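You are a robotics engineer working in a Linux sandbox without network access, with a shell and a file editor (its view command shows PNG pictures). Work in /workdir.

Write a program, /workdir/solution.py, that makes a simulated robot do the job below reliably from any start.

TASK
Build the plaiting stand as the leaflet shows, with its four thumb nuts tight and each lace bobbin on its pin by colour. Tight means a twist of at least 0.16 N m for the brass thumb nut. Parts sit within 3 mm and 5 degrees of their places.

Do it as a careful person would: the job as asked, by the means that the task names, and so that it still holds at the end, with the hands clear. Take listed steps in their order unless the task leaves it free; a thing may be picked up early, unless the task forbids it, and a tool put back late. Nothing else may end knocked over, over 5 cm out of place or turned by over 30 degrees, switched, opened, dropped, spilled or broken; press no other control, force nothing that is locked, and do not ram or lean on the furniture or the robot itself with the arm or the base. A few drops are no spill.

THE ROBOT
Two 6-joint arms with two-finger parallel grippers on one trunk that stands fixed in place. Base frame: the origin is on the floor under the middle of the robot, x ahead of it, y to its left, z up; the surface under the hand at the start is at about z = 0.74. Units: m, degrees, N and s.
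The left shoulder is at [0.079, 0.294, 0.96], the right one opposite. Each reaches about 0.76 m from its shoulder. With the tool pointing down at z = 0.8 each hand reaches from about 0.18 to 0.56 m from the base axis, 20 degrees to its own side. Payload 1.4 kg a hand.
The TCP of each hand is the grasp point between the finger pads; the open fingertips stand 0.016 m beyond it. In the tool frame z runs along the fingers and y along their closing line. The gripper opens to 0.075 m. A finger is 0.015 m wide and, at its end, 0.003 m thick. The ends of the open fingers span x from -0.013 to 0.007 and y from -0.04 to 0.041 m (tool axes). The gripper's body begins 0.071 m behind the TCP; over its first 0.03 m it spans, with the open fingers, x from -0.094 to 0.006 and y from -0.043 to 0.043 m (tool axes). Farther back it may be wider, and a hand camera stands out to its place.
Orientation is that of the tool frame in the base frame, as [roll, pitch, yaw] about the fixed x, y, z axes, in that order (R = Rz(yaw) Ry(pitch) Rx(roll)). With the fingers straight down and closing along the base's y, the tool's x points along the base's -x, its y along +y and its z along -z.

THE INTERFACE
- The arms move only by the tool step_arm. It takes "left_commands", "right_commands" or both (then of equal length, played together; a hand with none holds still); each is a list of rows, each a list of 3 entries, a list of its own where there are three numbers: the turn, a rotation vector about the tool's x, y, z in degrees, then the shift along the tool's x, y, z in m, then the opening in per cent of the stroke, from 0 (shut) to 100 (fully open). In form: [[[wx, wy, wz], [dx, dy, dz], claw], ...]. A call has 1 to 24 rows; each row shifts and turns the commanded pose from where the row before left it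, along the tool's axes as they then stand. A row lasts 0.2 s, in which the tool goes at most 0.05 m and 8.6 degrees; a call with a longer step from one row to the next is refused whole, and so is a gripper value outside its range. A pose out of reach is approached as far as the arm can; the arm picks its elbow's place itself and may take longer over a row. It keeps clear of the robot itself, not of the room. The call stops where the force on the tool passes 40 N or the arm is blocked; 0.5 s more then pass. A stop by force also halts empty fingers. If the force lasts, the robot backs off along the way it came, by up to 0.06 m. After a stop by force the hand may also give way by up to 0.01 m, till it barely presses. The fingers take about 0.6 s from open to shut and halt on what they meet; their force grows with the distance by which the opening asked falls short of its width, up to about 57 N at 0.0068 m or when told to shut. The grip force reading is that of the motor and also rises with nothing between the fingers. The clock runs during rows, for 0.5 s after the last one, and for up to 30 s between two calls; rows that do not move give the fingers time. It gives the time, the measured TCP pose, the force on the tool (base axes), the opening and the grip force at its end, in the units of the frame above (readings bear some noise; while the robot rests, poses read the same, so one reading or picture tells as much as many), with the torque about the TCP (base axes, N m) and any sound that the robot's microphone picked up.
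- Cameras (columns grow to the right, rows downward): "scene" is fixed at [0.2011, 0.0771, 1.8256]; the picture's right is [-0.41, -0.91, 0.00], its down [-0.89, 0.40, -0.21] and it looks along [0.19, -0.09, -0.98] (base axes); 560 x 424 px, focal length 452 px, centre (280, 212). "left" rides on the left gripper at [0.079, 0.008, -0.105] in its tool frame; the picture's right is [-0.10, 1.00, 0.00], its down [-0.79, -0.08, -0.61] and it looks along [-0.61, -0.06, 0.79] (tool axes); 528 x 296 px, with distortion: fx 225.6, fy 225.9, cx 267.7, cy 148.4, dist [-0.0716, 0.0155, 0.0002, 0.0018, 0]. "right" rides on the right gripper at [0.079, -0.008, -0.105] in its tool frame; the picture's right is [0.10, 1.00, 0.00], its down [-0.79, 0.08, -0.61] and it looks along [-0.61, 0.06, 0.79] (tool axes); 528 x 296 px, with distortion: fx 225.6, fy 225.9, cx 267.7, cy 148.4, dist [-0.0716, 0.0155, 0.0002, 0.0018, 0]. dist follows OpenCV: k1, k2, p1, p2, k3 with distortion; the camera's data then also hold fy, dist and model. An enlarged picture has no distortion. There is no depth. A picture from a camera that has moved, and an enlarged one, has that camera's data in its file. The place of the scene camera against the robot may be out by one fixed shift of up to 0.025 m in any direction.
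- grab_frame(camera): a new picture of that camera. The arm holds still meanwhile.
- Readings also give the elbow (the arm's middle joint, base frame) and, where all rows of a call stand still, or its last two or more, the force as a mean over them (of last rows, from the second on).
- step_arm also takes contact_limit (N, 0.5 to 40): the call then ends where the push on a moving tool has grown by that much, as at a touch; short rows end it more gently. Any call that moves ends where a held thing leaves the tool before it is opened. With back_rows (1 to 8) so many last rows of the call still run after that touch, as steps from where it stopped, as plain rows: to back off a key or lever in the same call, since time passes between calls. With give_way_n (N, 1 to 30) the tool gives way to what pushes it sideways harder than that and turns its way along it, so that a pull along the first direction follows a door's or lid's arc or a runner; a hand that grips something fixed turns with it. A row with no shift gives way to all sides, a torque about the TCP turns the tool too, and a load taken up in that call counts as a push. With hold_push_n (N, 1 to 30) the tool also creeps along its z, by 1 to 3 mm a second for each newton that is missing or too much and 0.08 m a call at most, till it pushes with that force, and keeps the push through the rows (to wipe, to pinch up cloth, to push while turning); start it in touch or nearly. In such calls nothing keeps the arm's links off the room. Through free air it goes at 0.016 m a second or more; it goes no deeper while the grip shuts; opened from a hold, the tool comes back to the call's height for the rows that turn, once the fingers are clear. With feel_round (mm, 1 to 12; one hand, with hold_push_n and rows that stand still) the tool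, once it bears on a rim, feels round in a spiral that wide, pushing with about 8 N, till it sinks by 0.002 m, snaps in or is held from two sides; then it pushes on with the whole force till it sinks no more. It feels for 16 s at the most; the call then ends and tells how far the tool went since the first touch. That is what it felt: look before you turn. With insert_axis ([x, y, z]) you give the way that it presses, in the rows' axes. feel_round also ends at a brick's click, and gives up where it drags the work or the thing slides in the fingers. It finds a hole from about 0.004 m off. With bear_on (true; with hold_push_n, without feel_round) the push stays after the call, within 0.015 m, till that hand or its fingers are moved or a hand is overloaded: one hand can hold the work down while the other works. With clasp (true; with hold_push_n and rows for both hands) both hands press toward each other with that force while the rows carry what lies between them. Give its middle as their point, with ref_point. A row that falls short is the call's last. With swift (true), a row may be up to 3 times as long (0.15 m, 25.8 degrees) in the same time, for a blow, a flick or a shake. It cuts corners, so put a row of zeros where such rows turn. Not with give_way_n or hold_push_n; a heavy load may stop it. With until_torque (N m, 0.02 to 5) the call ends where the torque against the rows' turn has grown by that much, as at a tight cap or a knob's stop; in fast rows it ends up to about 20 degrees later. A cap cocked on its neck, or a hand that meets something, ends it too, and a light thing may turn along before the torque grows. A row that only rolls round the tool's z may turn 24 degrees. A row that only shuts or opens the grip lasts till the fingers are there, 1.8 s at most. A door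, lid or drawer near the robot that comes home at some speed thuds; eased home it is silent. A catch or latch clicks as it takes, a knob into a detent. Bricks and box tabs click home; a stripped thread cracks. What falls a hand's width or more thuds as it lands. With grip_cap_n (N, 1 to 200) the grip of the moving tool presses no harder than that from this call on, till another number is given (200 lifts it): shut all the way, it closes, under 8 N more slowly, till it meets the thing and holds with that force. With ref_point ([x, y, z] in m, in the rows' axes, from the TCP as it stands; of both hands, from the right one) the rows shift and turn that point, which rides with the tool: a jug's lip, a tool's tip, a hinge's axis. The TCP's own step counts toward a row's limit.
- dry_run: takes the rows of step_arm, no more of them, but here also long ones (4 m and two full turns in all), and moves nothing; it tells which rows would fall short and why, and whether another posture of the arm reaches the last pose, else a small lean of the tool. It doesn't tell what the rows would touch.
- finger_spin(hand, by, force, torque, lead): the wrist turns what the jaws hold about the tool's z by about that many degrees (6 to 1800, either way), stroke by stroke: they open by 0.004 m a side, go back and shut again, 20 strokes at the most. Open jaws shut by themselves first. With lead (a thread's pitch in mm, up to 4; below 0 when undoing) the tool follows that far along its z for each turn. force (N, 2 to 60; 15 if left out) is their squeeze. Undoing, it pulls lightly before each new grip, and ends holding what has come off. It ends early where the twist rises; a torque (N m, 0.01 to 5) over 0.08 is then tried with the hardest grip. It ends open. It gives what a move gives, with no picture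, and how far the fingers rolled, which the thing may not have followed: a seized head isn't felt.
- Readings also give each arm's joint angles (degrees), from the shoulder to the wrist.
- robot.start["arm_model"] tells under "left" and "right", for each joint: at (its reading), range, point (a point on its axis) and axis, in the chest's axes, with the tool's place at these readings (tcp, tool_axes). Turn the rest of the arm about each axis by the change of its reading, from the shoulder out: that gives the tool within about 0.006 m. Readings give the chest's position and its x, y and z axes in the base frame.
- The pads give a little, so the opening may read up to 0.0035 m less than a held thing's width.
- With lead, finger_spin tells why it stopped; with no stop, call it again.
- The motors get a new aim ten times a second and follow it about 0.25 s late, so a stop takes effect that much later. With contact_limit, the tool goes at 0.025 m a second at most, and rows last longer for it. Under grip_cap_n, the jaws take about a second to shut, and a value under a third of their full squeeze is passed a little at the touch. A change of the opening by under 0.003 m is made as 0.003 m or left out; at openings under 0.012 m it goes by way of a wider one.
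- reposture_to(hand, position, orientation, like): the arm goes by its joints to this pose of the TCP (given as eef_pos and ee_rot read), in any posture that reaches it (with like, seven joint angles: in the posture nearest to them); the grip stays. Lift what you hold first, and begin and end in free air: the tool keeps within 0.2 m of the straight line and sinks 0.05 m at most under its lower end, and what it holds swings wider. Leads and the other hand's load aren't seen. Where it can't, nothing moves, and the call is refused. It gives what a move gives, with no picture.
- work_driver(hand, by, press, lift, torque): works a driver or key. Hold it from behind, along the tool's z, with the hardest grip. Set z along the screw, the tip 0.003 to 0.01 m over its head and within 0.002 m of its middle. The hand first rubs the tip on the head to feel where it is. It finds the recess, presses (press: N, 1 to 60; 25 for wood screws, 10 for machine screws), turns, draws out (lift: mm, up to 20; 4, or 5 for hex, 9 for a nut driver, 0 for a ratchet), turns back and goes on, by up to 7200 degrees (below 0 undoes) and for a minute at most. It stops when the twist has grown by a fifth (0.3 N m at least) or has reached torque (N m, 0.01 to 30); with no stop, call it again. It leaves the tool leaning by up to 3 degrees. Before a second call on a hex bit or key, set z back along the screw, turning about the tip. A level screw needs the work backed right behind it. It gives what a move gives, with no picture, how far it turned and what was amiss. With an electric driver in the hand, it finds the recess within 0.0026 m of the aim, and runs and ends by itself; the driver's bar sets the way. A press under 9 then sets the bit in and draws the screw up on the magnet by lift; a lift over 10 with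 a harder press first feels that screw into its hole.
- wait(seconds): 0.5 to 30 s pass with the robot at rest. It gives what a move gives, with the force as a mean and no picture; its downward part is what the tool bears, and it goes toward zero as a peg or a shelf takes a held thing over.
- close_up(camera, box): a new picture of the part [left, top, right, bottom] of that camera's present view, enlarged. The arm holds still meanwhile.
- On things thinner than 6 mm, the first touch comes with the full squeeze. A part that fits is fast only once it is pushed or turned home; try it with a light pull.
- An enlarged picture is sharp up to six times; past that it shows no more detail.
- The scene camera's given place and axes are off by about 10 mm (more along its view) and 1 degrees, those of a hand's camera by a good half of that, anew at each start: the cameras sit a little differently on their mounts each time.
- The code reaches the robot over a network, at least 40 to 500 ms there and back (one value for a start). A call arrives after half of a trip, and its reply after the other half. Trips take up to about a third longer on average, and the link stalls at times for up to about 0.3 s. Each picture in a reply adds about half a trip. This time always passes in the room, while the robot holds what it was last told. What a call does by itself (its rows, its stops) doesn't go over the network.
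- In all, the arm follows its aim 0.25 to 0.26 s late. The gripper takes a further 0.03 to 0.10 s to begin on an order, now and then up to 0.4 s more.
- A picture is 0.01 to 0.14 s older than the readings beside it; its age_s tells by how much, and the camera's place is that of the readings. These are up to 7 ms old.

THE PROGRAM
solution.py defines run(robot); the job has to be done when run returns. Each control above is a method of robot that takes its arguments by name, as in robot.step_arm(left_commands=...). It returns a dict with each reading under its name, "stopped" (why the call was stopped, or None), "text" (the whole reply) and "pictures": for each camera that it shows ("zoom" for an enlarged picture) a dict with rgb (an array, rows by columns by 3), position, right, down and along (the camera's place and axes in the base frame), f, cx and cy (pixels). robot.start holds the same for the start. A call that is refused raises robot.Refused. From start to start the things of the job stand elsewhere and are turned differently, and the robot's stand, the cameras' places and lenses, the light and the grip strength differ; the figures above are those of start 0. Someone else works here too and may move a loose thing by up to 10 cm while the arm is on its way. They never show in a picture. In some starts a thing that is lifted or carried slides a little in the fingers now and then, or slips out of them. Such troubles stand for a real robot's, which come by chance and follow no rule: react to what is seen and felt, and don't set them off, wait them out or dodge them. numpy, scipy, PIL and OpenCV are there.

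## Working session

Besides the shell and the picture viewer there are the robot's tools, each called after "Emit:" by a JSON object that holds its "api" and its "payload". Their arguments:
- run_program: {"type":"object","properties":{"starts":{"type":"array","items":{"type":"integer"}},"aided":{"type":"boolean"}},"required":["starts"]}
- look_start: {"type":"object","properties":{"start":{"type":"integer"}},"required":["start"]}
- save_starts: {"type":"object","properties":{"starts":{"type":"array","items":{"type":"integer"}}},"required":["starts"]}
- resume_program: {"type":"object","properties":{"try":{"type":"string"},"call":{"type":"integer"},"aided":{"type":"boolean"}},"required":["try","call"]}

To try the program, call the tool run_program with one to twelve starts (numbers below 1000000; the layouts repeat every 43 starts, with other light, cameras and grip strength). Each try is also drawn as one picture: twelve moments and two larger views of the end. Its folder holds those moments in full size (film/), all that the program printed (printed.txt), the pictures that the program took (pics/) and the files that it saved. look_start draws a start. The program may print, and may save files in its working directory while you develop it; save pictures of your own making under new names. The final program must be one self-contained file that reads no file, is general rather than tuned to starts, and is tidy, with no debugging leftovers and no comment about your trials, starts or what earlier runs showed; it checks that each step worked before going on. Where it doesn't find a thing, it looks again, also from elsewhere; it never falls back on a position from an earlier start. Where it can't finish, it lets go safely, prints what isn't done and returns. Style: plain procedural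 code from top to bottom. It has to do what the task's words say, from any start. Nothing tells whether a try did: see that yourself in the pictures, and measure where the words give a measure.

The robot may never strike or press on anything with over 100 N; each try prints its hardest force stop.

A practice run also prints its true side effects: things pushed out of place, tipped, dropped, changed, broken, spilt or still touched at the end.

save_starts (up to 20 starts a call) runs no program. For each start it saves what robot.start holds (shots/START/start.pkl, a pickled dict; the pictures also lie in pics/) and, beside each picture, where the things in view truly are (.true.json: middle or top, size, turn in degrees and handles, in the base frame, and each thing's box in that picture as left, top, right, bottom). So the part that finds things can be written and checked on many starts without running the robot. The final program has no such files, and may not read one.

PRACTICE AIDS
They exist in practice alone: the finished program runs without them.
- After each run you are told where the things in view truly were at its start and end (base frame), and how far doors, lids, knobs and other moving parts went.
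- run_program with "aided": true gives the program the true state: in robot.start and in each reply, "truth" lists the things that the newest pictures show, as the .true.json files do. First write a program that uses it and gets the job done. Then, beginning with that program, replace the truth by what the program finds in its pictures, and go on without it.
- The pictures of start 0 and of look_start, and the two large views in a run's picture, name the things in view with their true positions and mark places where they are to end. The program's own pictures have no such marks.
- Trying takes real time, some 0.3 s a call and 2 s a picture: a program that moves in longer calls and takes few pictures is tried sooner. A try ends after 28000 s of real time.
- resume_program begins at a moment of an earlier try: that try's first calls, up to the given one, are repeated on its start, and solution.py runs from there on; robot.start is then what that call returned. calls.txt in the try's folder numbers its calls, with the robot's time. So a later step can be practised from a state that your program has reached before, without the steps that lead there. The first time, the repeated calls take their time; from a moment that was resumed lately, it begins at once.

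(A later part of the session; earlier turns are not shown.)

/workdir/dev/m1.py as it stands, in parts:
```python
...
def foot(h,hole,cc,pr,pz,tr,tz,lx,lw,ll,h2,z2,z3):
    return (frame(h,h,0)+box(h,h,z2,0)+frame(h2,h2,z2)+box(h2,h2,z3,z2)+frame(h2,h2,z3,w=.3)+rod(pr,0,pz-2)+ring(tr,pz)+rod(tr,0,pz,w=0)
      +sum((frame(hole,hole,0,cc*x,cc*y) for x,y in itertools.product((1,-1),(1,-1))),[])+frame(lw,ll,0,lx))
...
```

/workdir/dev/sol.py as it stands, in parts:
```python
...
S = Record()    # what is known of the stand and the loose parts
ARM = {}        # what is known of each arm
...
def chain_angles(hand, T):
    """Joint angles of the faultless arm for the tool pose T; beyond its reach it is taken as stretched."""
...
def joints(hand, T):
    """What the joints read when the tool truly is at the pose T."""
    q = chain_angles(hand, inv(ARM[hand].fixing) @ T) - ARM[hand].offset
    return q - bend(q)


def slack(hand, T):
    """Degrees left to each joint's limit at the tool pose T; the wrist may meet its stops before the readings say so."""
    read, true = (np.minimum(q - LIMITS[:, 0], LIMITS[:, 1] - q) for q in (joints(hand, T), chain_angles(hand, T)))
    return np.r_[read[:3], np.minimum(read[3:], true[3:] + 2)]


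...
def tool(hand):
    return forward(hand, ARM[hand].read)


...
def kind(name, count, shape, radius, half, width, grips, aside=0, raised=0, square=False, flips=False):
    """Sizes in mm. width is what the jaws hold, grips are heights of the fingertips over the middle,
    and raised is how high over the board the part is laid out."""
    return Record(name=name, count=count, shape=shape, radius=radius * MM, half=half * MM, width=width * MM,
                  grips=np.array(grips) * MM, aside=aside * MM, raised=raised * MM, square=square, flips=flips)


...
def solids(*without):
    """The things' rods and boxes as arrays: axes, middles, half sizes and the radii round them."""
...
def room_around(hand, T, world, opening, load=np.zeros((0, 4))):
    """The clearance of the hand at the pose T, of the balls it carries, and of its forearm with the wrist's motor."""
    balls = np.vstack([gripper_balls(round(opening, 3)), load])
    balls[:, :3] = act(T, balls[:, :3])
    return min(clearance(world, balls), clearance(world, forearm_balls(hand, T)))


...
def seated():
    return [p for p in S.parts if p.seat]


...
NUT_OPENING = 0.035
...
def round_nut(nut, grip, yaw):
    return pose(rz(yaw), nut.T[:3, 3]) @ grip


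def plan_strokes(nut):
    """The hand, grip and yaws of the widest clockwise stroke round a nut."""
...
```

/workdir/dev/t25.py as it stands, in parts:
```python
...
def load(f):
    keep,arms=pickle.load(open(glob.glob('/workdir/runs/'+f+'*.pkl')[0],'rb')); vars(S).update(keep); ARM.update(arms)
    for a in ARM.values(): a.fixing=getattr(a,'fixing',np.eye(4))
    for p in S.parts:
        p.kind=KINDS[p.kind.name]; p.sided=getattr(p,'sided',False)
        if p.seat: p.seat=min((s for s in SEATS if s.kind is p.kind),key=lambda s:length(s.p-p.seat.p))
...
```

View /tmp/v.png

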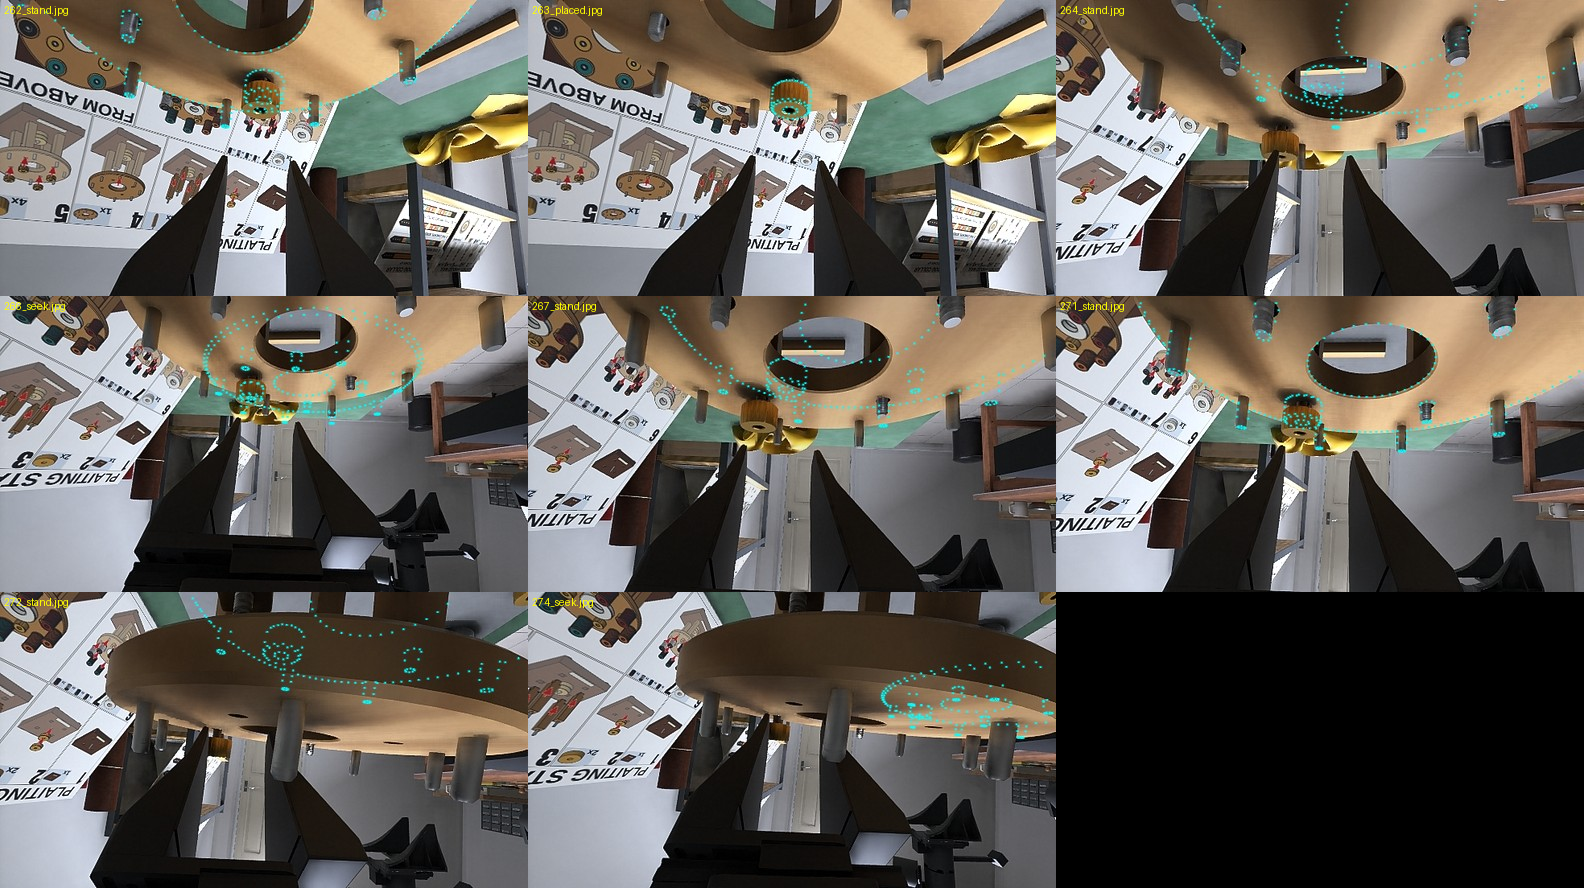

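```bash
cd /workdir/runs/042_start21; ls; sed -n '622,652p' calls.txt | cut -c1-250; cat /workdir/dev/t25.py; cat /workdir/src/dbg.py
```

```text
calls.txt
ck
dbg
film
film.png
log.txt
pics
printed.txt
solution.py
622 1100.4 s close_up
623 1101.6 s step_arm
624 1102.7 s step_arm
625 1105.2 s step_arm
626 1105.4 s close_up
627 1106.9 s wait
628 1111.2 s step_arm
629 1111.4 s close_up
630 1112.1 s close_up
631 1114.1 s wait
632 1115.4 s wait
633 1117.5 s step_arm
634 1117.7 s close_up
635 1118.4 s close_up
636 1120.4 s wait
637 1121.6 s wait
638 1124.7 s step_arm
639 1124.9 s close_up
640 1127.7 s step_arm
641 1128.6 s step_arm
642 1135.6 s step_arm
643 1140.7 s step_arm
644 1140.9 s close_up
645 1141.5 s close_up
646 1143.5 s wait
647 1144.7 s wait
648 1147.5 s step_arm
649 1148.6 s step_arm
650 1149.8 s wait
651 1151.1 s wait
652 1154.7 s step_arm
from shapefit import *
import glob,time,sol
sol.log=print
np.set_printoptions(precision=3,suppress=True,linewidth=220)
def load(f):
    keep,arms=pickle.load(open(glob.glob('/workdir/runs/'+f+'*.pkl')[0],'rb')); vars(S).update(keep); ARM.update(arms)
    for a in ARM.values(): a.fixing=getattr(a,'fixing',np.eye(4))
    for p in S.parts:
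        p.kind=KINDS[p.kind.name]; p.sided=getattr(p,'sided',False)
        if p.seat: p.seat=min((s for s in SEATS if s.kind is p.kind),key=lambda s:length(s.p-p.seat.p))
if __name__=='__main__':
    load('036_start13/ck/620_'); seat=[s for s in SEATS if s.kind.name=='guide'][0]
    plan,_=choose(seat); h=plan.hand; goal=shift(z=.04)@plan.start@plan.grip; world=solids()
    print(plan.start[:3,3],tool(h)[:3,3],goal[:3,3],joints(h,goal),room_around(h,goal,world,STROKE))
    for z in np.arange(0,.3,.03):
        B=within_reach(h,shift(z=z)@goal); print(round(z,2),None if B is None else (B[:3,3],round(room_around(h,B,world,STROKE),4)))
    load('036_start4/ck/572_'); p=loose('nut')[0]; print(p.T)
    for h in SIDE: print(h,length(p.T[:2,3]-ARM[h].base[:2]),bearing(h,p.T[:3,3]))
import os, pickle, time  #DBG
np.set_printoptions(precision=4, suppress=True, linewidth=200)  #DBG
SHOWN = [0]  #DBG
def log(*a):  #DBG
    with open("log.txt", "a") as f: print(*a, file=f)  #DBG
def overlay(pic, items, others=(), scale=1):  #DBG
    im = cv2.resize(np.clip(pic.img, 0, 255).astype(np.uint8), None, fx=scale, fy=scale, interpolation=cv2.INTER_CUBIC)  #DBG
    for k, (m, T) in enumerate(items):  #DBG
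        rest = [it for j, it in enumerate(items) if j != k]  #DBG
        for u, v in visible(m, T, pic, 5, rest + list(others) + pic.hands)[1]:  #DBG
            cv2.circle(im, (int(((u + .5) * scale - .5) * 16), int(((v + .5) * scale - .5) * 16)), 8, [(0, 255, 255), (255, 0, 255), (0, 255, 0)][k % 3], -1, cv2.LINE_AA, 4)  #DBG
    return im  #DBG
def show(tag, pics, items, others=()):  #DBG
    os.makedirs("dbg", exist_ok=True); SHOWN[0] += 1  #DBG
    cv2.imwrite(f"dbg/{SHOWN[0]:03d}_{tag}.jpg", np.hstack([overlay(p, items, others) for p in pics])[..., ::-1], [cv2.IMWRITE_JPEG_QUALITY, 90])  #DBG
    pickle.dump(dict(pics=[{**vars(p), "img": p.img.astype(np.uint8), "fields": {}} for p in pics], items=items, others=list(others)), open(f"dbg/{SHOWN[0]:03d}_{tag}.pkl", "wb"))  #DBG
    log(f"   [{SHOWN[0]:03d}_{tag} t={S.reply['time_s']}]")  #DBG
T_START = time.time(); WALL_CAP = 8700  #DBG
def overtime(): return time.time() - T_START > WALL_CAP  #DBG
class Counted:  #DBG
    def __init__(self, robot, n=0): self.robot, self.n, self.start, self.Refused = robot, n, robot.start, robot.Refused  #DBG
    def __getattr__(self, name):  #DBG
        def call(**k):  #DBG
            self.n += 1; return getattr(self.robot, name)(**k)  #DBG
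        return call  #DBG
def checkpoint(name):  #DBG
    os.makedirs("ck", exist_ok=True); note(S.robot.wait(seconds=0.5))  #DBG
    keep = {k: v for k, v in vars(S).items() if k not in ("robot", "pics")}  #DBG
    pickle.dump((keep, ARM), open(f"ck/{S.robot.n}_{name}.pkl", "wb")); log(f"== checkpoint {name}: call {S.robot.n} t={S.reply['time_s']} wall={time.strftime('%H:%M:%S')} cpu={time.process_time():.0f}")  #DBG
def restore(robot):  #DBG
    if "arm_model" in robot.start and robot.start["time_s"] == 0: return False  #DBG
    import glob  #DBG
    for f in sorted(glob.glob("/workdir/runs/*/ck/*.pkl"), key=os.path.getmtime, reverse=True):  #DBG
        keep, arms = pickle.load(open(f, "rb"))  #DBG
        if abs(keep["reply"]["time_s"] - robot.start["time_s"]) < 0.35 and np.allclose([keep["reply"][h + "_eef_pos"] for h in SIDE], [robot.start[h + "_eef_pos"] for h in SIDE], atol=4e-3):  #DBG
            vars(S).update(keep); ARM.update(arms); S.robot = Counted(robot, int(os.path.basename(f).split("_")[0])); S.dropped = None if S.dropped is False else S.dropped; S.failed = getattr(S, "failed", []); S.keep_off = [(WALL + BOARD + PEGS, S.rack)]  #DBG
            for p in S.parts:  #DBG
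                p.kind = KINDS[p.kind.name]; p.tight = getattr(p, "tight", False)  #DBG
                if p.seat: p.seat = next(s for s in SEATS if s.kind is p.kind and np.allclose(s.p, p.seat.p))  #DBG
            note(robot.start); log("restored", f, [np.subtract(keep["reply"][h + "_eef_pos"], robot.start[h + "_eef_pos"]) / MM for h in SIDE]); return True  #DBG
    raise RuntimeError("no checkpoint for this moment")  #DBG
def resume():  #DBG
    for hand, arm in ARM.items():  #DBG
        if arm.part and holds(hand):  #DBG
            try: set_down(arm.plan, open_seats()[0])  #DBG
            except Trouble as t: log("TROUBLE", t)  #DBG
    free_hands()  #DBG
    try: build(); print("The stand is built.")  #DBG
    except Trouble as t: print("Stopped:", t)  #DBG
    withdraw()  #DBG
```

```bash
cd /workdir/src; cat b_vision.py c_shapes.py
```

```text
# ---------------------------------------------------------------- shapes
# A shape is a list of pieces (form, weight, numbers). Pieces with a weight are looked for as edges
# in pictures; rods, boxes and hulls are solid, and hide what lies behind them.

def ring(r, z, x=0, y=0, w=1.0):
    return [("ring", w, x * MM, y * MM, z * MM, r * MM)]


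def rod(r, z0, z1, x=0, y=0, w=1.0):
    return [("rod", w, x * MM, y * MM, z0 * MM, z1 * MM, r * MM)]


def edge(a, b, w=1.0):
    return [("edge", w, np.array(a) * MM, np.array(b) * MM)]


def frame(hx, hy, z, x=0, y=0, w=1.0):
    c = [(x + hx, y + hy, z), (x - hx, y + hy, z), (x - hx, y - hy, z), (x + hx, y - hy, z)]
    return sum((edge(c[i], c[i - 1], w) for i in range(4)), [])


def box(hx, hy, z0, z1, x=0, y=0):
    return [("box", 0, x * MM, y * MM, z0 * MM, z1 * MM, hx * MM, hy * MM)]


def hull(points):
    return [("hull", 0, np.unique(ConvexHull(np.array(points) * MM).equations.round(6), axis=0))]


def shifted(shape, p):
    moves = {"edge": (p, p), "ring": (*p, 0), "rod": (*p, p[2], 0), "box": (*p, p[2], 0, 0)}
    return [(form, w, *(v + d for v, d in zip(a, moves[form]))) for form, w, *a in shape]


def outline(shape, eye, step):
    """Points along the shape's edges as seen from eye, with their directions and weights."""
    P, D, W = [], [], []
    for form, w, *a in shape:
        if not w:
            continue
        if form == "ring":
            x, y, z, r = a
            n = max(8, int(2 * np.pi * r / step))
            t = (np.arange(n) + 0.5) * 2 * np.pi / n
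            P.append(np.column_stack([x + r * np.cos(t), y + r * np.sin(t), np.full(n, z)]))
            D.append(np.column_stack([-np.sin(t), np.cos(t), 0 * t]))
        elif form == "edge":
            span = a[1] - a[0]
            n = max(1, int(length(span) / step))
            P.append(a[0] + np.outer(np.arange(1, n + 1) / (n + 1), span))
            D.append(np.tile(span / length(span), (n, 1)))
        else:
            x, y, z0, z1, r = a
            v = eye - [x, y, z0]
            n = max(1, int((z1 - z0) * length(v[:2]) / length(v) / step))
            t = np.arctan2(v[1], v[0]) + np.repeat([-1, 1], n) * np.arccos(r / max(r, length(v[:2])))
            z = np.tile(z0 + (z1 - z0) * np.arange(1, n + 1) / (n + 1), 2)
            P.append(np.column_stack([x + r * np.cos(t), y + r * np.sin(t), z]))
            D.append(np.tile(UP, (2 * n, 1)))
        W.append(np.full(len(P[-1]), w))
    return np.vstack(P), np.vstack(D), np.concatenate(W)


def hidden(shape, eye, P, grow):
    """Which of the points P the shape's solids, grown a little, hide from eye."""
    out = np.zeros(len(P), bool)
    d = eye - P + 1e-9
    for form, _, *a in shape:
        if form == "hull":
            rate = d @ a[0][:, :3].T
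            t = (grow - a[0][:, 3] - P @ a[0][:, :3].T) / rate
            lo, hi = np.where(rate < 0, t, 0).max(1), np.where(rate > 0, t, 1).min(1)
        elif form in ("rod", "box"):
            q = P - [a[0], a[1], 0]
            ends = [((a[2] - grow - q[:, 2]) / d[:, 2], (a[3] + grow - q[:, 2]) / d[:, 2])]
            if form == "box":
                ends += [((-a[4 + k] - grow - q[:, k]) / d[:, k], (a[4 + k] + grow - q[:, k]) / d[:, k]) for k in (0, 1)]
            else:
                flat = (d[:, :2] ** 2).sum(1)
                mid = -(q[:, :2] * d[:, :2]).sum(1) / flat
                half = np.sqrt(np.maximum(mid ** 2 - ((q[:, :2] ** 2).sum(1) - (a[4] + grow) ** 2) / flat, 0))
                ends.append((mid - half, mid + half))
            lo, hi = np.min(ends, 1).max(0), np.max(ends, 1).min(0)
        else:
            continue
        out |= np.minimum(hi, 1) > np.maximum(lo, 0)
    return out


# ---------------------------------------------------------------- pictures and edge fitting

def stated_pose(picture):
    u, _, v = np.linalg.svd(np.column_stack([picture["right"], picture["down"], picture["along"]]))
    return pose(u @ v, picture["position"])


def snap(hand, target, width):
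    """An enlarged picture that shows about width metres round the point target."""
    arm = ARM[hand]
    p = act(inv(camera(hand)), target)
    xy = p[:2] / max(p[2], 0.02)
    lens = arm.lens
    r2 = min(xy @ xy, 2.0)
    middle = xy * (1 + lens["dist"][0] * r2 + lens["dist"][1] * r2 * r2) * lens["f"] + [lens["cx"], lens["cy"]]
    size = np.array(lens["rgb"].shape[1::-1], float)
    half = size / 2 * np.clip(width / max(p[2], 0.02) * lens["f"] / size[0], 1 / 6, 1)
    middle = np.clip(middle, half, size - half)
    corners = np.round(np.r_[middle - half, middle + half]).astype(int).tolist()
    got = S.robot.close_up(camera=hand, box=corners)["pictures"]["zoom"]
    hands = [(gripper(round(ARM[h].gap, 3)), tool(h)) for h in ARM]
    return Record(img=got["rgb"].astype(np.float32), f=got["f"], c=np.array([got["cx"], got["cy"]]) - 0.5,
                  hand=hand, read=arm.read.copy(), eye=camera(hand), hands=hands, fields={})


def pixels(pic, P):
    Q = act(inv(pic.eye), P)
    return Q[..., :2] / np.maximum(Q[..., 2:], 1e-3) * pic.f + pic.c


def inside(pic, uv, rim=3):
    return ((uv > rim) & (uv < np.array(pic.img.shape[1::-1]) - 1 - rim)).all(-1)


def sample(img, uv):
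    flat = np.asarray(uv, np.float32).reshape(-1, 2)
    padded = np.vstack([flat, np.zeros((-len(flat) % 256, 2), np.float32)])
    out = cv2.remap(img, padded.reshape(-1, 256, 2), None, cv2.INTER_LINEAR, borderMode=cv2.BORDER_REPLICATE)
    return out.reshape(len(padded), -1)[:len(flat)].reshape(*uv.shape[:-1], -1)


def unhidden(pic, X, others):
    ok = np.ones(len(X), bool)
    for shape, T in others:
        back = inv(T)
        ok[ok] = ~hidden(shape, act(back, pic.eye[:3, 3]), act(back, X[ok]), 0.7 * MM)
    return ok


def share_shown(shape, T, pic, others):
    """How much of the shape's outline lies in the picture and is not hidden."""
    return len(visible(shape, T, pic, 4, list(others) + pic.hands)[0]) / (len(visible(shape, T, pic, 4, [], -999)[0]) + 1)


def visible(shape, T, pic, spacing, others, rim=3):
    """The shape's edge points that the picture shows: places, pixels, normals and weights."""
    eye = act(inv(T), pic.eye[:3, 3])
    P, D, W = outline(shape, eye, spacing * length(eye) / pic.f)
    X = act(T, P)
    uv = pixels(pic, X)
    ok = inside(pic, uv, rim)
    ok[ok] = ~hidden(shape, eye, P[ok], -0.15 * MM)
    ok[ok] = unhidden(pic, X[ok], others)
    t = pixels(pic, X[ok] + 1e-4 * D[ok] @ T[:3, :3].T) - uv[ok]
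    n = np.column_stack([-t[:, 1], t[:, 0]]) / (np.linalg.norm(t, axis=1)[:, None] + 1e-9)
    return X[ok], uv[ok], n, W[ok]


def edge_field(pic, blur):
    """Local edge direction as a doubled angle, of about unit size on clear edges."""
    if blur not in pic.fields:
        g = cv2.GaussianBlur(pic.img, (0, 0), 0.8)
        gx, gy = cv2.Sobel(g, -1, 1, 0) / 8, cv2.Sobel(g, -1, 0, 1) / 8
        xx, yy, xy = (gx * gx).sum(2), (gy * gy).sum(2), (gx * gy).sum(2)
        F = np.dstack([xx - yy, 2 * xy]) / (xx + yy + (1.5 + 0.03 * g.mean(2)) ** 2)[..., None]
        F = cv2.GaussianBlur(F, (0, 0), blur) * np.sqrt(1 + 0.4 * blur ** 2)
        F /= np.maximum(1, np.linalg.norm(F, axis=2))[..., None]
        F[[0, -1]] = F[:, [0, -1]] = 0
        pic.fields[blur] = F.astype(np.float32)
    return pic.fields[blur]


def grid(half, step, a=(1, 0, 0), b=(0, 1, 0)):
    k = np.arange(-int(half / step), int(half / step) + 1) * step
    return (k[:, None, None] * np.array(a, float) + k[None, :, None] * np.array(b, float)).reshape(-1, 3)


def scan(shape, T, pic, shifts, blur, others=(), spacing=6):
    """How well the outline lies on the picture's edges, for each shift of the pose T."""
    X, _, n, W = visible(shape, T, pic, spacing, others, -20)
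    if len(X) < 8:
        return np.zeros(len(shifts))
    want = np.column_stack([n[:, 0] ** 2 - n[:, 1] ** 2, 2 * n[:, 0] * n[:, 1]]) * (W / W.sum())[:, None]
    Q = act(inv(pic.eye), X).astype(np.float32)[None] + (shifts @ pic.eye[:3, :3]).astype(np.float32)[:, None]
    got = sample(edge_field(pic, blur), Q[..., :2] / Q[..., 2:] * np.float32(pic.f) + pic.c.astype(np.float32))
    return got.reshape(len(shifts), -1) @ want.ravel().astype(np.float32)


def find_edges(pic, uv, n, reach):
    """For each point: how far along its normal the best edge lies, and how clear that is."""
    k = np.arange(-int(reach) - 3, int(reach) + 4)
    along = np.array([-1.5, 0, 1.5])[:, None] * np.column_stack([n[:, 1], -n[:, 0]])[:, None, None]
    P = sample(pic.img, uv[:, None, None] + k[:, None, None] * n[:, None, None] + along).mean(2)
    level = P.mean((1, 2), keepdims=True) + 1
    P = level / 1.6 * (P / level) ** 1.6    # nearer to linear light, in which blur does not shift an edge
    g = np.linalg.norm(2 * (P[:, 3:-1] - P[:, 1:-3]) + P[:, 4:] - P[:, :-4], axis=2) / 8
    k, a, b, c = k[3:-3], g[:, :-2], g[:, 1:-1], g[:, 2:]
    score = np.where((b >= a) & (b > c), np.sqrt(b) * np.exp(-(k / reach) ** 2), 0)
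    i, j = np.arange(len(uv)), score.argmax(1)
    a, b, c = a[i, j], b[i, j], c[i, j]
    clear = b * b / (b * b + (1.5 + 0.02 * level.ravel()) ** 2)
    return k[j] + np.clip(0.5 * (a - c) / np.minimum(a - 2 * b + c, -1e-6), -0.5, 0.5), clear * (score[i, j] > 0)


def fit(shape, T, pics, doubt, reaches=(6, 4, 3, 2), others=(), axes=np.eye(3), start=np.zeros(3)):
    """Moves the pose T, at first by start, till the outline lies on the pictures' edges.

    doubt is how far the pose may be off, in mm and degrees along and about the axes.
    Returns the pose and the share of the outline that was found."""
    prior, T, both = T, shift(*start) @ T, np.kron(np.eye(2), axes)
    trust = both @ np.diag((np.asarray(doubt) * np.repeat([MM, DEG], 3)) ** -2.0) @ both.T
    for reach in reaches:
        J, miss, weight, total = [], [], [], 0.0
        for pic in pics:
            X, uv, n, W = visible(shape, T, pic, 4, list(others) + pic.hands)
            if len(X):
                off, clear = find_edges(pic, uv, n, reach)
                Q = act(inv(pic.eye), X)
                g = np.column_stack([n, -(n * Q[:, :2]).sum(1) / Q[:, 2]]) * (pic.f / Q[:, 2:]) @ pic.eye[:3, :3].T
                J.append(np.hstack([g, np.cross(X - T[:3, 3], g)]))
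                miss.append(off)
                weight.append(W * clear)
                total += W.sum()
        if total < 8:
            return T, 0.0
        J, miss, weight, d = np.vstack(J), np.concatenate(miss), np.concatenate(weight), np.zeros(6)
        pull = trust @ gap(prior, T)
        shared = max(0.3, 0.1 * MM * np.median(np.linalg.norm(J[:, :3], axis=1)))   # pixels of error common to all points
        for scale in np.maximum(reach / np.array([1, 1.5, 2, 3, 3]), 1.0):
            w = weight / (1 + ((miss - J @ d) / scale) ** 2) ** 2 / ((1.5 * scale) ** 2 + shared ** 2 * weight.sum())
            d = np.linalg.solve(J.T @ (J * w[:, None]) + trust, J.T @ (w * miss) + pull)
        T = nudge(T, d)
    return T, float(weight @ np.exp(-0.5 * (miss - J @ d) ** 2) / total)


def peaks(scores, shifts, count, apart):
    """The best shifts that lie at least apart from each other."""
    scores, out = scores.copy(), []
    for _ in range(count):
        i = scores.argmax()
        if scores[i] <= 0:
            break
        out.append((float(scores[i]), shifts[i]))
        scores[np.linalg.norm(shifts - shifts[i], axis=1) < apart] = 0
    return out


def locate(shape, T, pics, doubt, reach, others=(), axes=np.eye(3)):
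    """Searches reach metres round the pose T across the first picture, then fits in all."""
    pic = pics[0]
    ray = T[:3, 3] - pic.eye[:3, 3]
    pixel = length(ray) / pic.f
    a = np.cross(ray, pic.eye[:3, 1])
    a /= length(a)
    blur = 2.0 if reach < 50 * pixel else 3.0
    shifts = grid(reach, max(blur * pixel, reach / 30), a, np.cross(ray, a) / length(ray))
    scores = scan(shape, T, pic, shifts, blur, list(others) + pic.hands)
    best = fit(shape, T, pics, doubt, (5, 4, 3, 2, 2), others, axes)
    for score, d in peaks(scores, shifts, 3, 6 * pixel):
        if score > 0.7 * scores.max():
            got = fit(shape, T, pics, doubt, (10, 7, 5, 3, 2, 2), others, axes, d)
            best = max(best, got, key=lambda g: g[1])
    return best


def colour(pic, X, others=()):
    """The median colour at those of the points X that the picture shows."""
    uv = pixels(pic, X)
    ok = inside(pic, uv) & unhidden(pic, X, list(others) + pic.hands)
    return np.median(sample(pic.img, uv[ok]), axis=0) + 1 if ok.sum() > 2 else None


# ---------------------------------------------------------------- the gripper

TIP = np.array([7, 0, 16]) * MM    # midway between the fingertips' corners
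FINGER = [(16, -6, 2.6), (-12, -32, 7.6), (-35, -60, 17.3), (-56, -94, 28), (-70, -94, 28)]   # z, far x, thickness


def gripper_blocks(opening):
    """Fingers and body, each as 2 x 2 x 2 corners in the tool frame, in mm."""
    blocks = [[[[(x, side * (opening / MM / 2 + y), z) for x in (7, far)] for y in (0, thick)]
               for z, far, thick in FINGER[i:i + 2]] for i in range(len(FINGER) - 1) for side in (1, -1)]
    return np.array(blocks + [[[[(x, y, z) for x in (7, -94)] for y in (-48, 48)] for z in (-66, -101)]])


@functools.lru_cache(None)
def gripper(opening):
    return sum((hull(block.reshape(8, 3)) for block in gripper_blocks(opening)), rod(32, -200, -101, -44))


@functools.lru_cache(None)
def gripper_balls(opening):
    """Balls (x, y, z, radius) that cover the hand and its camera."""
    balls = [(-44, 0, z, 34) for z in (-110, -135, -160, -185)] + [(x, 0, -118, 9) for x in (5, 20, 35, 50, 65)]
    balls += [(86, y, -114, 19) for y in (-8, 8)]
    for block in gripper_blocks(opening):
        step = 4 if block[0, 0, 0, 2] > 0 else 10
        counts = [int(np.abs(np.diff(block, axis=k)).max() / step) + 2 for k in range(3)]
        a, b, c = (np.linspace([1, 0], [0, 1], n) for n in counts)
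        lattice = np.einsum("ai,bj,ck,ijkd->abcd", a, b, c, block)
        skin = np.ones(counts, bool)
        skin[1:-1, 1:-1, 1:-1] = False
        balls += [(*p, 0) for p in lattice[skin]]
    return np.array(balls) * MM


def fingertips(opening):
    shape = []
    for side in (1, -1):
        corners = [(7, 12.0, -22), (7, 7.6, -11.6), (7, 2.6, 16), (7, 0.43, 16), (-6.2, 0.43, 16), (-20.1, 0.43, 0)]
        corners = [(x, side * (opening / MM / 2 + y), z) for x, y, z in corners]
        for a, b in zip(corners, corners[1:]):
            shape += edge(a, b, 1.0 if a[2] != b[2] else 4.0)
    return shape


# ---------------------------------------------------------------- the parts

TABLE_Z, BOARD_Z, FOOT_Z, TOP_Z = 0.740, 0.754, 0.7847, 0.8987
CORNERS = [(34, 34), (-34, 34), (-34, -34), (34, -34)]
PINS = [(72 * np.cos(a * DEG), 72 * np.sin(a * DEG)) for a in np.arange(22.5, 360, 45)]
PIN_COLOURS = ["teal", "orange", "orange", "red", "red", "black", "black", "teal"]   # the label is at -x


def pin(r, tip, z0, z1, x=0, y=0, w=1.0):
    return rod(r, z0, z1 - 1.5, x, y, w=0.3 * w) + rod(tip, z0, z1, x, y, w=0) + ring(tip, z1, x, y, w=2 * w)


def leg(z=0.0, x=0, y=0):
    """A leg whose lower shoulder is at the height z."""
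    shape = (box(9, 9, z, z + 100, x, y) + frame(8.9, 8.9, z + 100, x, y) + frame(9, 9, z, x, y)
             + pin(2.95, 2.05, z + 100, z + 124, x, y) + box(6, 6, z - 12.5, z, x, y))
    for a, b in itertools.product((8.9, -8.9), repeat=2):
        shape += edge((x + a, y + b, z), (x + a, y + b, z + 100), w=0.4)
    return shape


def tenon(z):
    return sum((edge((a, b, z), (a, b, z - 12.5)) for a, b in itertools.product((6, -6), repeat=2)), frame(6, 6, z - 12.5, w=0.5))


def bobbin():
    shape = rod(12.5, -14, 14, w=0.5) + rod(12.4, -17, 17, w=0)
    shape += ring(12.54, 17, w=0.4) + ring(13, 14.3) + ring(12.4, -14.2) + ring(13, -16.8, w=0.5)
    for end in (1, -1):
        shape += rod(12.8, *sorted((14.3 * end, 16.3 * end)), w=0)
        shape += ring(10.5, 17 * end) + ring(4.6, 17 * end) + ring(3.65, 17 * end, w=0.3)
    return shape


def washer(r, bevel, hole, half):
    shape = rod(r, bevel - half, half - bevel, w=0.6) + rod(r - bevel, -half, half, w=0)
    for end in (1, -1):
        shape += ring(r, (half - bevel) * end, w=0.3) + ring(r - bevel, half * end) + ring(hole, half * end, w=1.5)
    return shape


BARE_FOOT = (frame(74.9, 74.9, 0, w=0.5) + box(75, 75, -30, 0) + pin(4, 2.84, 0, 30.2)
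             + sum((frame(6.32, 6.32, 0, x, y) for x, y in CORNERS), []))
FOOT = BARE_FOOT + frame(8.1, 34.7, 0, -62.5)
RACK_YS = (78, 26, -26, -78)
RACK = frame(16, 102.5, 14) + frame(16, 102.5, 0, w=0.4) + box(16, 102.5, 0, 14)
FULL_RACK = sum((leg(14, 0, y) for y in RACK_YS), RACK)
TABLE = box(900, 900, 0, TABLE_Z / MM)
BOARD = box(168, 363, -14, 0, -130, 226)
PEGS = sum((rod(5, 0, 4, -194, y, w=0) for y in (360, 413, 465, 517)), rod(6, 0, 4, -235, 107, w=0) + rod(6, 0, 4, -235, 184, w=0))
WALL = box(900, 50, 0, 900, 0, -490)
SLAB = box(125, 460, 845, 895, 42)    # the robot's own front
WEIGHT = washer(19, 0.55, 4.82, 6)
NUT = washer(10.5, 0.85, 3.9, 6)
BOBBIN = bobbin()
DISC = ring(83.1, 7, w=0.3) + ring(85.1, 5, w=0.3) + rod(85.1, -5, 5, w=0) + rod(83.1, -7, 7, w=0) + ring(26.15, 7)
TOP = sum([ring(3.6, 7, x, y, w=2) for x, y in CORNERS] + [pin(3, 2, 7, 25, x, y) for x, y in PINS], DISC)
GUIDE = (ring(28, 10.5, w=0.4) + ring(29, 9.5, w=0.8) + ring(12, 10.2) + rod(29, 2.5, 9.5) + rod(28, 2.5, 10.5, w=0)
         + ring(29, 2.5, w=0.4) + rod(25.5, -8.5, 2.5, w=0.6) + ring(25.5, -8.5, w=0.3) + ring(12, -10.2)
         + rod(23.5, -10.5, 2.5, w=0))


def kind(name, count, shape, radius, half, width, grips, aside=0, raised=0, square=False, flips=False):
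    """Sizes in mm. width is what the jaws hold, grips are heights of the fingertips over the middle,
    and raised is how high over the board the part is laid out."""
    return Record(name=name, count=count, shape=shape, radius=radius * MM, half=half * MM, width=width * MM,
                  grips=np.array(grips) * MM, aside=aside * MM, raised=raised * MM, square=square, flips=flips)


KINDS = {k.name: k for k in (
    kind("top", 1, TOP, 85, 7, 59.5, [-4], aside=54.8, raised=14, square=True),
    kind("leg", 4, leg(-55), 9, 69, 18, [0, 14, 28], square=True),
    kind("guide", 1, GUIDE, 29, 10.5, 58, [3.3]),
    kind("weight", 2, WEIGHT, 19, 6, 38, [-4.3, -1], flips=True),
    kind("bobbin", 8, BOBBIN, 12.9, 17, 25.5, [-5, 3], flips=True),
    kind("nut", 4, NUT, 10.5, 6, 21, [-4.3, -1], flips=True))}
```

```bash
cd /workdir/dev; cat > t40.py <<'E'
from t25 import *
for c in ('627_','631_','636_','646_','650_','654_'):
    load('042_start21/ck/'+c)
    h='right'; a=ARM[h]
    print(c,'read',a.read,'reply',S.reply['right_joint angles'],'offset',a.offset)
    print('   true',chain_angles(h,tool(h)),'slack',slack(h,tool(h)),'aim',a.aim,'sent',a.sent,S.reply['right_force'],S.reply['right_moment'], tool(h)[:3,3])
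load('042_start21/ck/627_')
nut=[p for p in seated() if p.kind.name=='nut'][0]
plan=plan_strokes(nut)
for yaw in np.linspace(plan.first,plan.last,8):
    T=round_nut(nut,plan.grip,yaw); print(round(yaw),joints(plan.hand,T),chain_angles(plan.hand,T),room_around(plan.hand,T,solids(nut),NUT_OPENING))
print(nut.T[:3,3],S.foot[:3,3])
E
python3 t40.py
```

```text
627_ read [31.771 41.322 58.457 32.941 91.323 -1.922] reply [31.7, 41.3, 0.0, 58.5, 33.0, 91.3, -2.0] offset [-0.246  0.115  0.372  5.214 -0.522  3.334]
   true [30.424 47.385 49.122 42.129 90.446  0.289] slack [141.229  76.679  36.457  47.871  86.677 116.078] aim [31.818 41.953 57.436 33.885 91.301 -1.977] sent [31.818 42.007 57.093 34.188 91.301 -1.977] [-2.6, -0.5, -1.0] [0.05, -0.02, -0.02] [ 0.57  -0.002  0.961]
631_ read [ 23.613  57.16   31.234  57.285  53.891 -50.17 ] reply [23.6, 57.3, 0.0, 30.9, 57.5, 53.8, -50.2] offset [-0.246  0.115  0.372  5.214 -0.522  3.334]
   true [ 22.588  67.118  13.761  71.296  53.39  -47.917] slack [149.387  60.841   9.234  18.704  51.891  67.83 ] aim [ 23.607  57.632  29.952  57.402  53.766 -50.534] sent [ 23.607  58.348  29.43   57.598  53.766 -50.534] [-2.6, -0.5, -0.9] [-0.01, 0.02, 0.0] [ 0.573 -0.008  0.951]
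636_ read [ 23.629  58.898  29.398  57.641  53.848 -50.33 ] reply [23.6, 59.1, 0.0, 29.0, 57.9, 53.8, -50.4] offset [-0.246  0.115  0.372  5.214 -0.522  3.334]
   true [ 22.603  67.938  13.761  70.743  53.35  -48.078] slack [149.371  59.103   7.398  19.257  51.848  67.67 ] aim [ 23.607  58.332  29.43   57.523  53.766 -50.534] sent [ 23.607  58.348  29.43   57.598  53.766 -50.534] [3.1, 0.8, 0.1] [-0.03, 0.0, -0.02] [ 0.576 -0.006  0.944]
646_ read [ 23.538  60.127  30.065  53.853  53.112 -50.737] reply [23.5, 60.4, 0.0, 29.5, 54.3, 53.1, -50.8] offset [-0.246  0.115  0.372  5.214 -0.522  3.334]
   true [ 22.516  69.442  13.761  67.384  52.588 -48.492] slack [149.462  57.874   8.065  22.616  51.112  67.263] aim [ 23.463  59.301  28.49   50.825  53.405 -50.891] sent [ 23.458  62.333  28.649  54.895  53.571 -50.838] [-5.3, -2.1, -1.0] [0.02, -0.02, 0.05] [ 0.587 -0.001  0.934]
650_ read [ 22.723  58.551  36.456  52.165  47.283 -49.032] reply [22.7, 58.7, 0.0, 36.2, 52.3, 47.2, -49.0] offset [-0.246  0.115  0.372  5.214 -0.522  3.334]
   true [ 21.713  70.937  13.761  69.112  46.807 -46.864] slack [150.277  59.45   14.456  20.888  45.283  68.968] aim [ 22.527  59.12   35.068  53.213  47.903 -48.942] sent [ 22.527  59.125  34.843  53.298  49.645 -48.942] [2.7, 2.1, 4.7] [-0.04, -0.07, 0.06] [0.57  0.    0.923]
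654_ read [ 22.778  59.134  33.933  55.016  50.089 -48.598] reply [22.8, 59.2, 0.0, 33.7, 55.1, 50.1, -48.6] offset [-0.246  0.115  0.372  5.214 -0.522  3.334]
   true [ 21.769  70.312  13.761  70.566  49.627 -46.379] slack [150.222  58.867  11.933  19.434  48.089  69.402] aim [ 22.675  59.236  33.474  54.755  50.238 -48.671] sent [ 22.675  59.236  33.474  54.722  50.238 -48.671] [2.7, 0.7, 5.2] [-0.07, -0.07, -0.01] [ 0.571 -0.006  0.924]
strokes right 45 80 -15
80 [ 23.631  55.122  42.432  47.872  53.777 -50.507] [ 22.584  70.443  13.761  67.725  53.262 -48.28 ] 0.004493863321840763
67 [ 25.272  45.945  60.376  30.954  62.063 -35.322] [ 24.139  52.56   49.555  41.548  61.378 -33.074] 0.004494096152484417
53 [ 27.425  41.158  69.613  21.296  72.091 -22.089] [ 26.191  46.607  61.243  30.454  71.261 -19.831] 0.004494658671319485
40 [ 29.943  38.872  73.965  16.638  83.16  -10.088] [28.601 43.858 66.601 25.076 82.218 -7.855] 0.004495520144701004
26 [32.61  38.645 74.347 16.264 94.611  1.449] [31.169 43.45  67.393 24.271 93.604  3.611] 0.00449663121253252
12 [ 35.183  40.45   70.828  20.101 105.802  13.273] [ 33.664  45.293  63.806  27.899 104.792  15.311] 0.004497930407524109
-1 [ 37.435  44.617  62.729  28.683 116.08   26.138] [ 35.868  49.866  54.856  36.644 115.149  28.   ] 0.00449934508651495
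-15 [ 39.202  52.482  47.347  43.676 124.76   40.762] [ 37.617  59.834  35.128  53.569 124.     42.416] 0.003657693276181817
[0.578 0.003 0.905] [ 0.544 -0.031  0.785]
```

```bash
cd /workdir/dev; sed -n 1,40p shapefit.py; cat /workdir/src/e_calib.py
```

```text
import sys,pickle; sys.path.insert(0,'/workdir/dev')
from sol import *
def loadpics(*files):
    out=[]
    for f in files:
        for p in pickle.load(open(f,'rb'))['pics']:
            r=Record(**p); r.img=r.img.astype(np.float32); r.fields={}; out.append(r)
    return out
def shapefit(fn,par,fixed,pics,T,reaches=(8,6,4,3,3,2,2,2),reach0=0.012,pd=(2,2,2,0.25,0.25,0.25),sym=True):
    """per picture pose; shared params"""
    par=dict(par); names=[k for k in par if k not in fixed]
    Ts=[locate(fn(**par),T,[p],[10,10,10,.5,.5,.01 if sym else 5],reach0)[0] for p in pics]
    for reach in reaches:
        n=len(names); N=n+6*len(pics); H=np.zeros((N,N)); b=np.zeros(N); ssq=[]
        mean=nudge(T,np.mean([gap(t,T) for t in Ts],0))
        for i,(pic,t) in enumerate(zip(pics,Ts)):
            eye=act(inv(t),pic.eye[:3,3]); step=3*length(eye)/pic.f
            sh=fn(**par); P,D,W=outline(sh,eye,step); X=act(t,P); uv=pixels(pic,X)
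            ok=inside(pic,uv)&~hidden(sh,eye,P,-0.15*MM)&unhidden(pic,X,pic.hands)
            tt=pixels(pic,X+1e-4*D@t[:3,:3].T)-uv; nn=np.column_stack([-tt[:,1],tt[:,0]]); nn/=np.linalg.norm(nn,axis=1)[:,None]+1e-9
            J=np.zeros((len(P),N))
            for j,k in enumerate(names):
                P2=outline(fn(**{**par,k:par[k]+1e-5}),eye,step)[0]
                if len(P2)==len(P): J[:,j]=((pixels(pic,act(t,P2))-uv)*nn).sum(1)/1e-5
            for j in range(6):
                d=np.zeros(6); d[j]=1e-6; J[:,n+6*i+j]=((pixels(pic,act(nudge(t,d),P))-uv)*nn).sum(1)/1e-6*(MM if j<3 else DEG)
            off,clear=find_edges(pic,uv[ok],nn[ok],reach); J=J[ok]
            w=W[ok]*clear/(1+(off/max(reach/2,1))**2)**2/max(reach/2,1)**2
            H+=J.T@(J*w[:,None]); b+=J.T@(w*off); ssq.append(round(float((W[ok]*clear*np.exp(-.5*off**2)).sum()/W[ok].sum()),2))
            s=slice(n+6*i,n+6*i+6); tr=np.array(pd,float)**-2; H[s,s]+=np.diag(tr)
            ref=pose(rz(heading(mean[:3,0])),mean[:3,3])
            b[s]+=tr*gap(ref,t)/np.repeat([MM,DEG],3)
        H[:n,:n]+=np.eye(n)*0.3
        d=np.linalg.solve(H,b)
        for j,k in enumerate(names): par[k]+=d[j]
        Ts=[nudge(t,d[n+6*i:n+6*i+6]*np.repeat([MM,DEG],3)) for i,t in enumerate(Ts)]
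    print({k:round(v,2) for k,v in par.items()},ssq); print('mean',np.round(mean[:3,3],4),round(heading(mean[:3,0]),2),'spread mm',np.round(np.std([t[:3,3] for t in Ts],0)/MM,1))
    return par,Ts
def draw(out,shape,pics,Ts,cols=2,scale=1.5):
    ims=[overlay(p,[(shape,t)],scale=scale) for p,t in zip(pics,Ts)]


# ---------------------------------------------------------------- calibrating the arms on the foot

def begin(robot):
    S.robot, S.parts, S.foot, S.rack, S.dropped, S.failed = robot, [], None, None, None, []
    side = min(-555, robot.start["right_eef_pos"][1] / MM - 125)
    S.keep_off = [(box(600, 900, 0, 895, 700) + box(900, 50, 0, 1600, 0, side), np.eye(4))]
    for hand in SIDE:
        base = np.array(robot.start["arm_model"][hand]["point"][0]) * [1, 1, 0] + robot.start["chest position"]
        ARM[hand] = Record(base=base, offset=np.zeros(6), fixing=np.eye(4), opening=STROKE, part=None, views=[], tips=[])
    note(robot.start)
    for hand, arm in ARM.items():
        arm.lens = robot.start["pictures"][hand]
        arm.mount = arm.given_mount = inv(chain(hand, arm.read)[2]) @ stated_pose(arm.lens)
        arm.aim = arm.sent = arm.read.copy()


def adjust():
    """Joint offsets, arm fixings, camera mounts and the foot's place that best explain all views of foot and fingers."""
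    spread = np.r_[np.tile(np.r_[0.6, 0.4, 0.45, 2.5, 2, 3, np.repeat([4.5 * MM, 0.35 * DEG, 1.4 * MM, 0.18 * DEG], 3)], 2),
                   0.1, 0.1, 1.0]

    def unpack(x):
        x = x * spread
        for hand, own in zip(SIDE, (x[:18], x[18:36])):
            arm, s = ARM[hand], SIDE[hand]
            # The readings are squared up at the tool, so a wrist's offset comes with a shift of the whole arm.
            usual = np.array([4.1 * own[3], -s * (1.3 + 1.1 * own[4]), -3.1, 0.36 * s, -0.65, 0]) * np.repeat([MM, DEG], 3)
            arm.offset = own[:6]
            arm.mount = arm.given_mount @ nudge(np.eye(4), own[6:12])
            arm.fixing = nudge(shift(*arm.base), usual + own[12:]) @ shift(*-arm.base)
        return nudge(S.foot, np.r_[x[36:38], 0, 0, 0, x[38]])

    def misses(x):
        foot = unpack(x)
        seen = [gap(forward(hand, read) @ arm.mount @ X, foot) / np.repeat([0.8 * MM, 0.18 * DEG], 3)
                for hand, arm in ARM.items() for read, X, _ in arm.views]
        seen += [(act(arm.mount, tip) - TIP) / (0.5 * MM) for arm in ARM.values() for tip in arm.tips]
        return np.concatenate([x] + [m / np.sqrt(np.sqrt(1 + m @ m / 12)) for m in seen])

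    S.foot = unpack(least_squares(misses, np.zeros(39), max_nfev=15).x)


def view_fingers(hand):
    """Finds the fingertips in their camera's picture, for the calibration."""
    arm, T = ARM[hand], tool(hand)
    pic = snap(hand, T[:3, 3], 0.13)
    pic.img, pic.hands = 255 * (pic.img / 255) ** 0.6, []
    far = T[:3, 3] - pic.eye[:3, 3]
    seen, share = max((locate(fingertips(arm.gap), shift(*far * k) @ T, [pic], [6, 6, 6, 0.4, 0.4, 0.4], 0.015)
                       for k in (-0.06, -0.03, 0, 0.03, 0.06)), key=lambda g: g[1])
    log("fingers", hand, round(share, 2), np.round(act(inv(T) @ seen, TIP) / MM - TIP / MM, 1))  #DBG
    show("fingers", [pic], [(fingertips(arm.gap), seen)])  #DBG
    if share > 0.7:
        arm.tips.append(act(inv(pic.eye) @ seen, TIP))


def search_foot(pic):
    """The foot's pose in a wide picture, if it is there."""
    found = []
    centre = pic.eye[:3, 3] + pic.eye[:3, :3] @ [0, -0.2, 1] * 0.3
    for x, y, yaw, z in itertools.product((-0.07, 0.07), (-0.14, 0, 0.14), range(0, 90, 6), (-0.015, 0.015)):
        T, shifts = pose(rz(yaw), (centre[0] + x, centre[1] + y, FOOT_Z + z)), grid(0.07, 0.005)
        scores = scan(BARE_FOOT, T, pic, shifts, 3.0, spacing=7)
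        found.append((scores.max(), shift(*shifts[scores.argmax()]) @ T))
    best = None, 0.0
    for _, T in sorted(found, key=lambda f: -f[0])[:8]:
        best = max(best, fit(BARE_FOOT, T, [pic], [20, 20, 20, 4, 4, 6], (10, 8, 6, 4, 3, 3, 2)), key=lambda g: g[1])
    log("search_foot", best[1])  #DBG
    return best[0] if best[1] > 0.7 else None


def add_view(hand, pic, seen):
    ARM[hand].views.append((pic.read, inv(pic.eye) @ seen, pic))
    adjust()


def find_foot():
    for x, y in ((0.47, 0.07), (0.42, 0.15), (0.45, -0.05), (0.55, 0.1), (0.35, 0.05), (0.5, 0.25), (0.45, -0.2)):
        target = np.array([x, y, FOOT_Z])
        if hand := try_to_see(target, 0.32, slant=10):
            pic = snap(hand, target, 0.5)
            seen = search_foot(pic)
            if seen is not None:
                S.foot = pose(rz(heading(seen[:3, 0])), [*seen[:2, 3], FOOT_Z])
                return add_view(hand, pic, seen)
    raise Trouble("the stand's foot is not to be found")


def view_foot(hand):
    """Fits the foot in a new picture and, if it is clear, adds that view to the calibration."""
    reach = 0.02 if ARM[hand].views else 0.05
    pic = snap(hand, S.foot[:3, 3], 0.26 + 2 * reach)
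    best = S.foot, 0.0
    for yaw, far in itertools.product((0, -5, 5), (0, -0.05, 0.05)):
        start = nudge(S.foot, np.r_[(S.foot[:3, 3] - pic.eye[:3, 3]) * far, 0, 0, yaw * DEG])
        best = max(best, locate(BARE_FOOT, start, [pic], [20, 20, 20, 5, 5, 5], reach), key=lambda g: g[1])
        if best[1] > 0.85:
            break
    log("view_foot", hand, round(best[1], 2), np.round(gap(best[0], S.foot) / np.repeat([MM, DEG], 3), 1))  #DBG
    show("foot", [pic], [(BARE_FOOT, best[0])])  #DBG
    if best[1] > 0.72:
        add_view(hand, pic, best[0])


def label_side():
    """By how much the foot's frame has to be turned for the white label to lie toward -x."""
    patch = np.array([(-62.5 + x, y, 0) for x in (-6, 6) for y in range(-32, 33, 4)]) * MM
    brightness = []
    for quarter in range(4):
        seen = [colour(pic, act(pic.eye @ X @ pose(rz(90 * quarter)), patch)) for arm in ARM.values() for _, X, pic in arm.views]
        brightness.append(np.median([c.min() for c in seen if c is not None] or [0]))
    log("label", brightness)  #DBG
    if max(brightness) < 1.5 * sorted(brightness)[-2]:
        raise Trouble("the foot's label is not to be seen")
    return pose(rz(90 * np.argmax(brightness)))


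def calibrate():
    find_foot()
    for hand in SIDE:
        for aside, slant, distance in ((0, 15, 0.3), (50, 5, 0.25), (45, 35, 0.32), (0, 35, 0.26), (-45, 35, 0.32),
                                       (-50, 5, 0.25), (0, 0, 0.22)):
            if try_to_see(S.foot[:3, 3], distance, [hand], aside, slant):
                view_foot(hand)
                if len(ARM[hand].tips) < 3:
                    view_fingers(hand)
        if len(ARM[hand].views) < 3:
            raise Trouble(f"the {hand} camera does not see the foot well")
    adjust()
    for hand, arm in ARM.items(): log(hand, "rms", np.sqrt(np.mean([(gap(forward(hand, r) @ arm.mount @ X, S.foot) / np.repeat([MM, DEG], 3)) ** 2 for r, X, _ in arm.views], 0)).round(2))  #DBG
    S.foot = S.foot @ label_side()
    for arm in ARM.values(): arm.views = []  #DBG
    log("foot", S.foot[:3, 3], heading(S.foot[:3, 0]))  #DBG
    for hand in SIDE: log(hand, ARM[hand].offset.round(2), (gap(ARM[hand].mount, ARM[hand].given_mount) / np.repeat([MM, DEG], 3)).round(2), [((act(ARM[hand].mount, t) - TIP) / MM).round(1) for t in ARM[hand].tips])  #DBG
```

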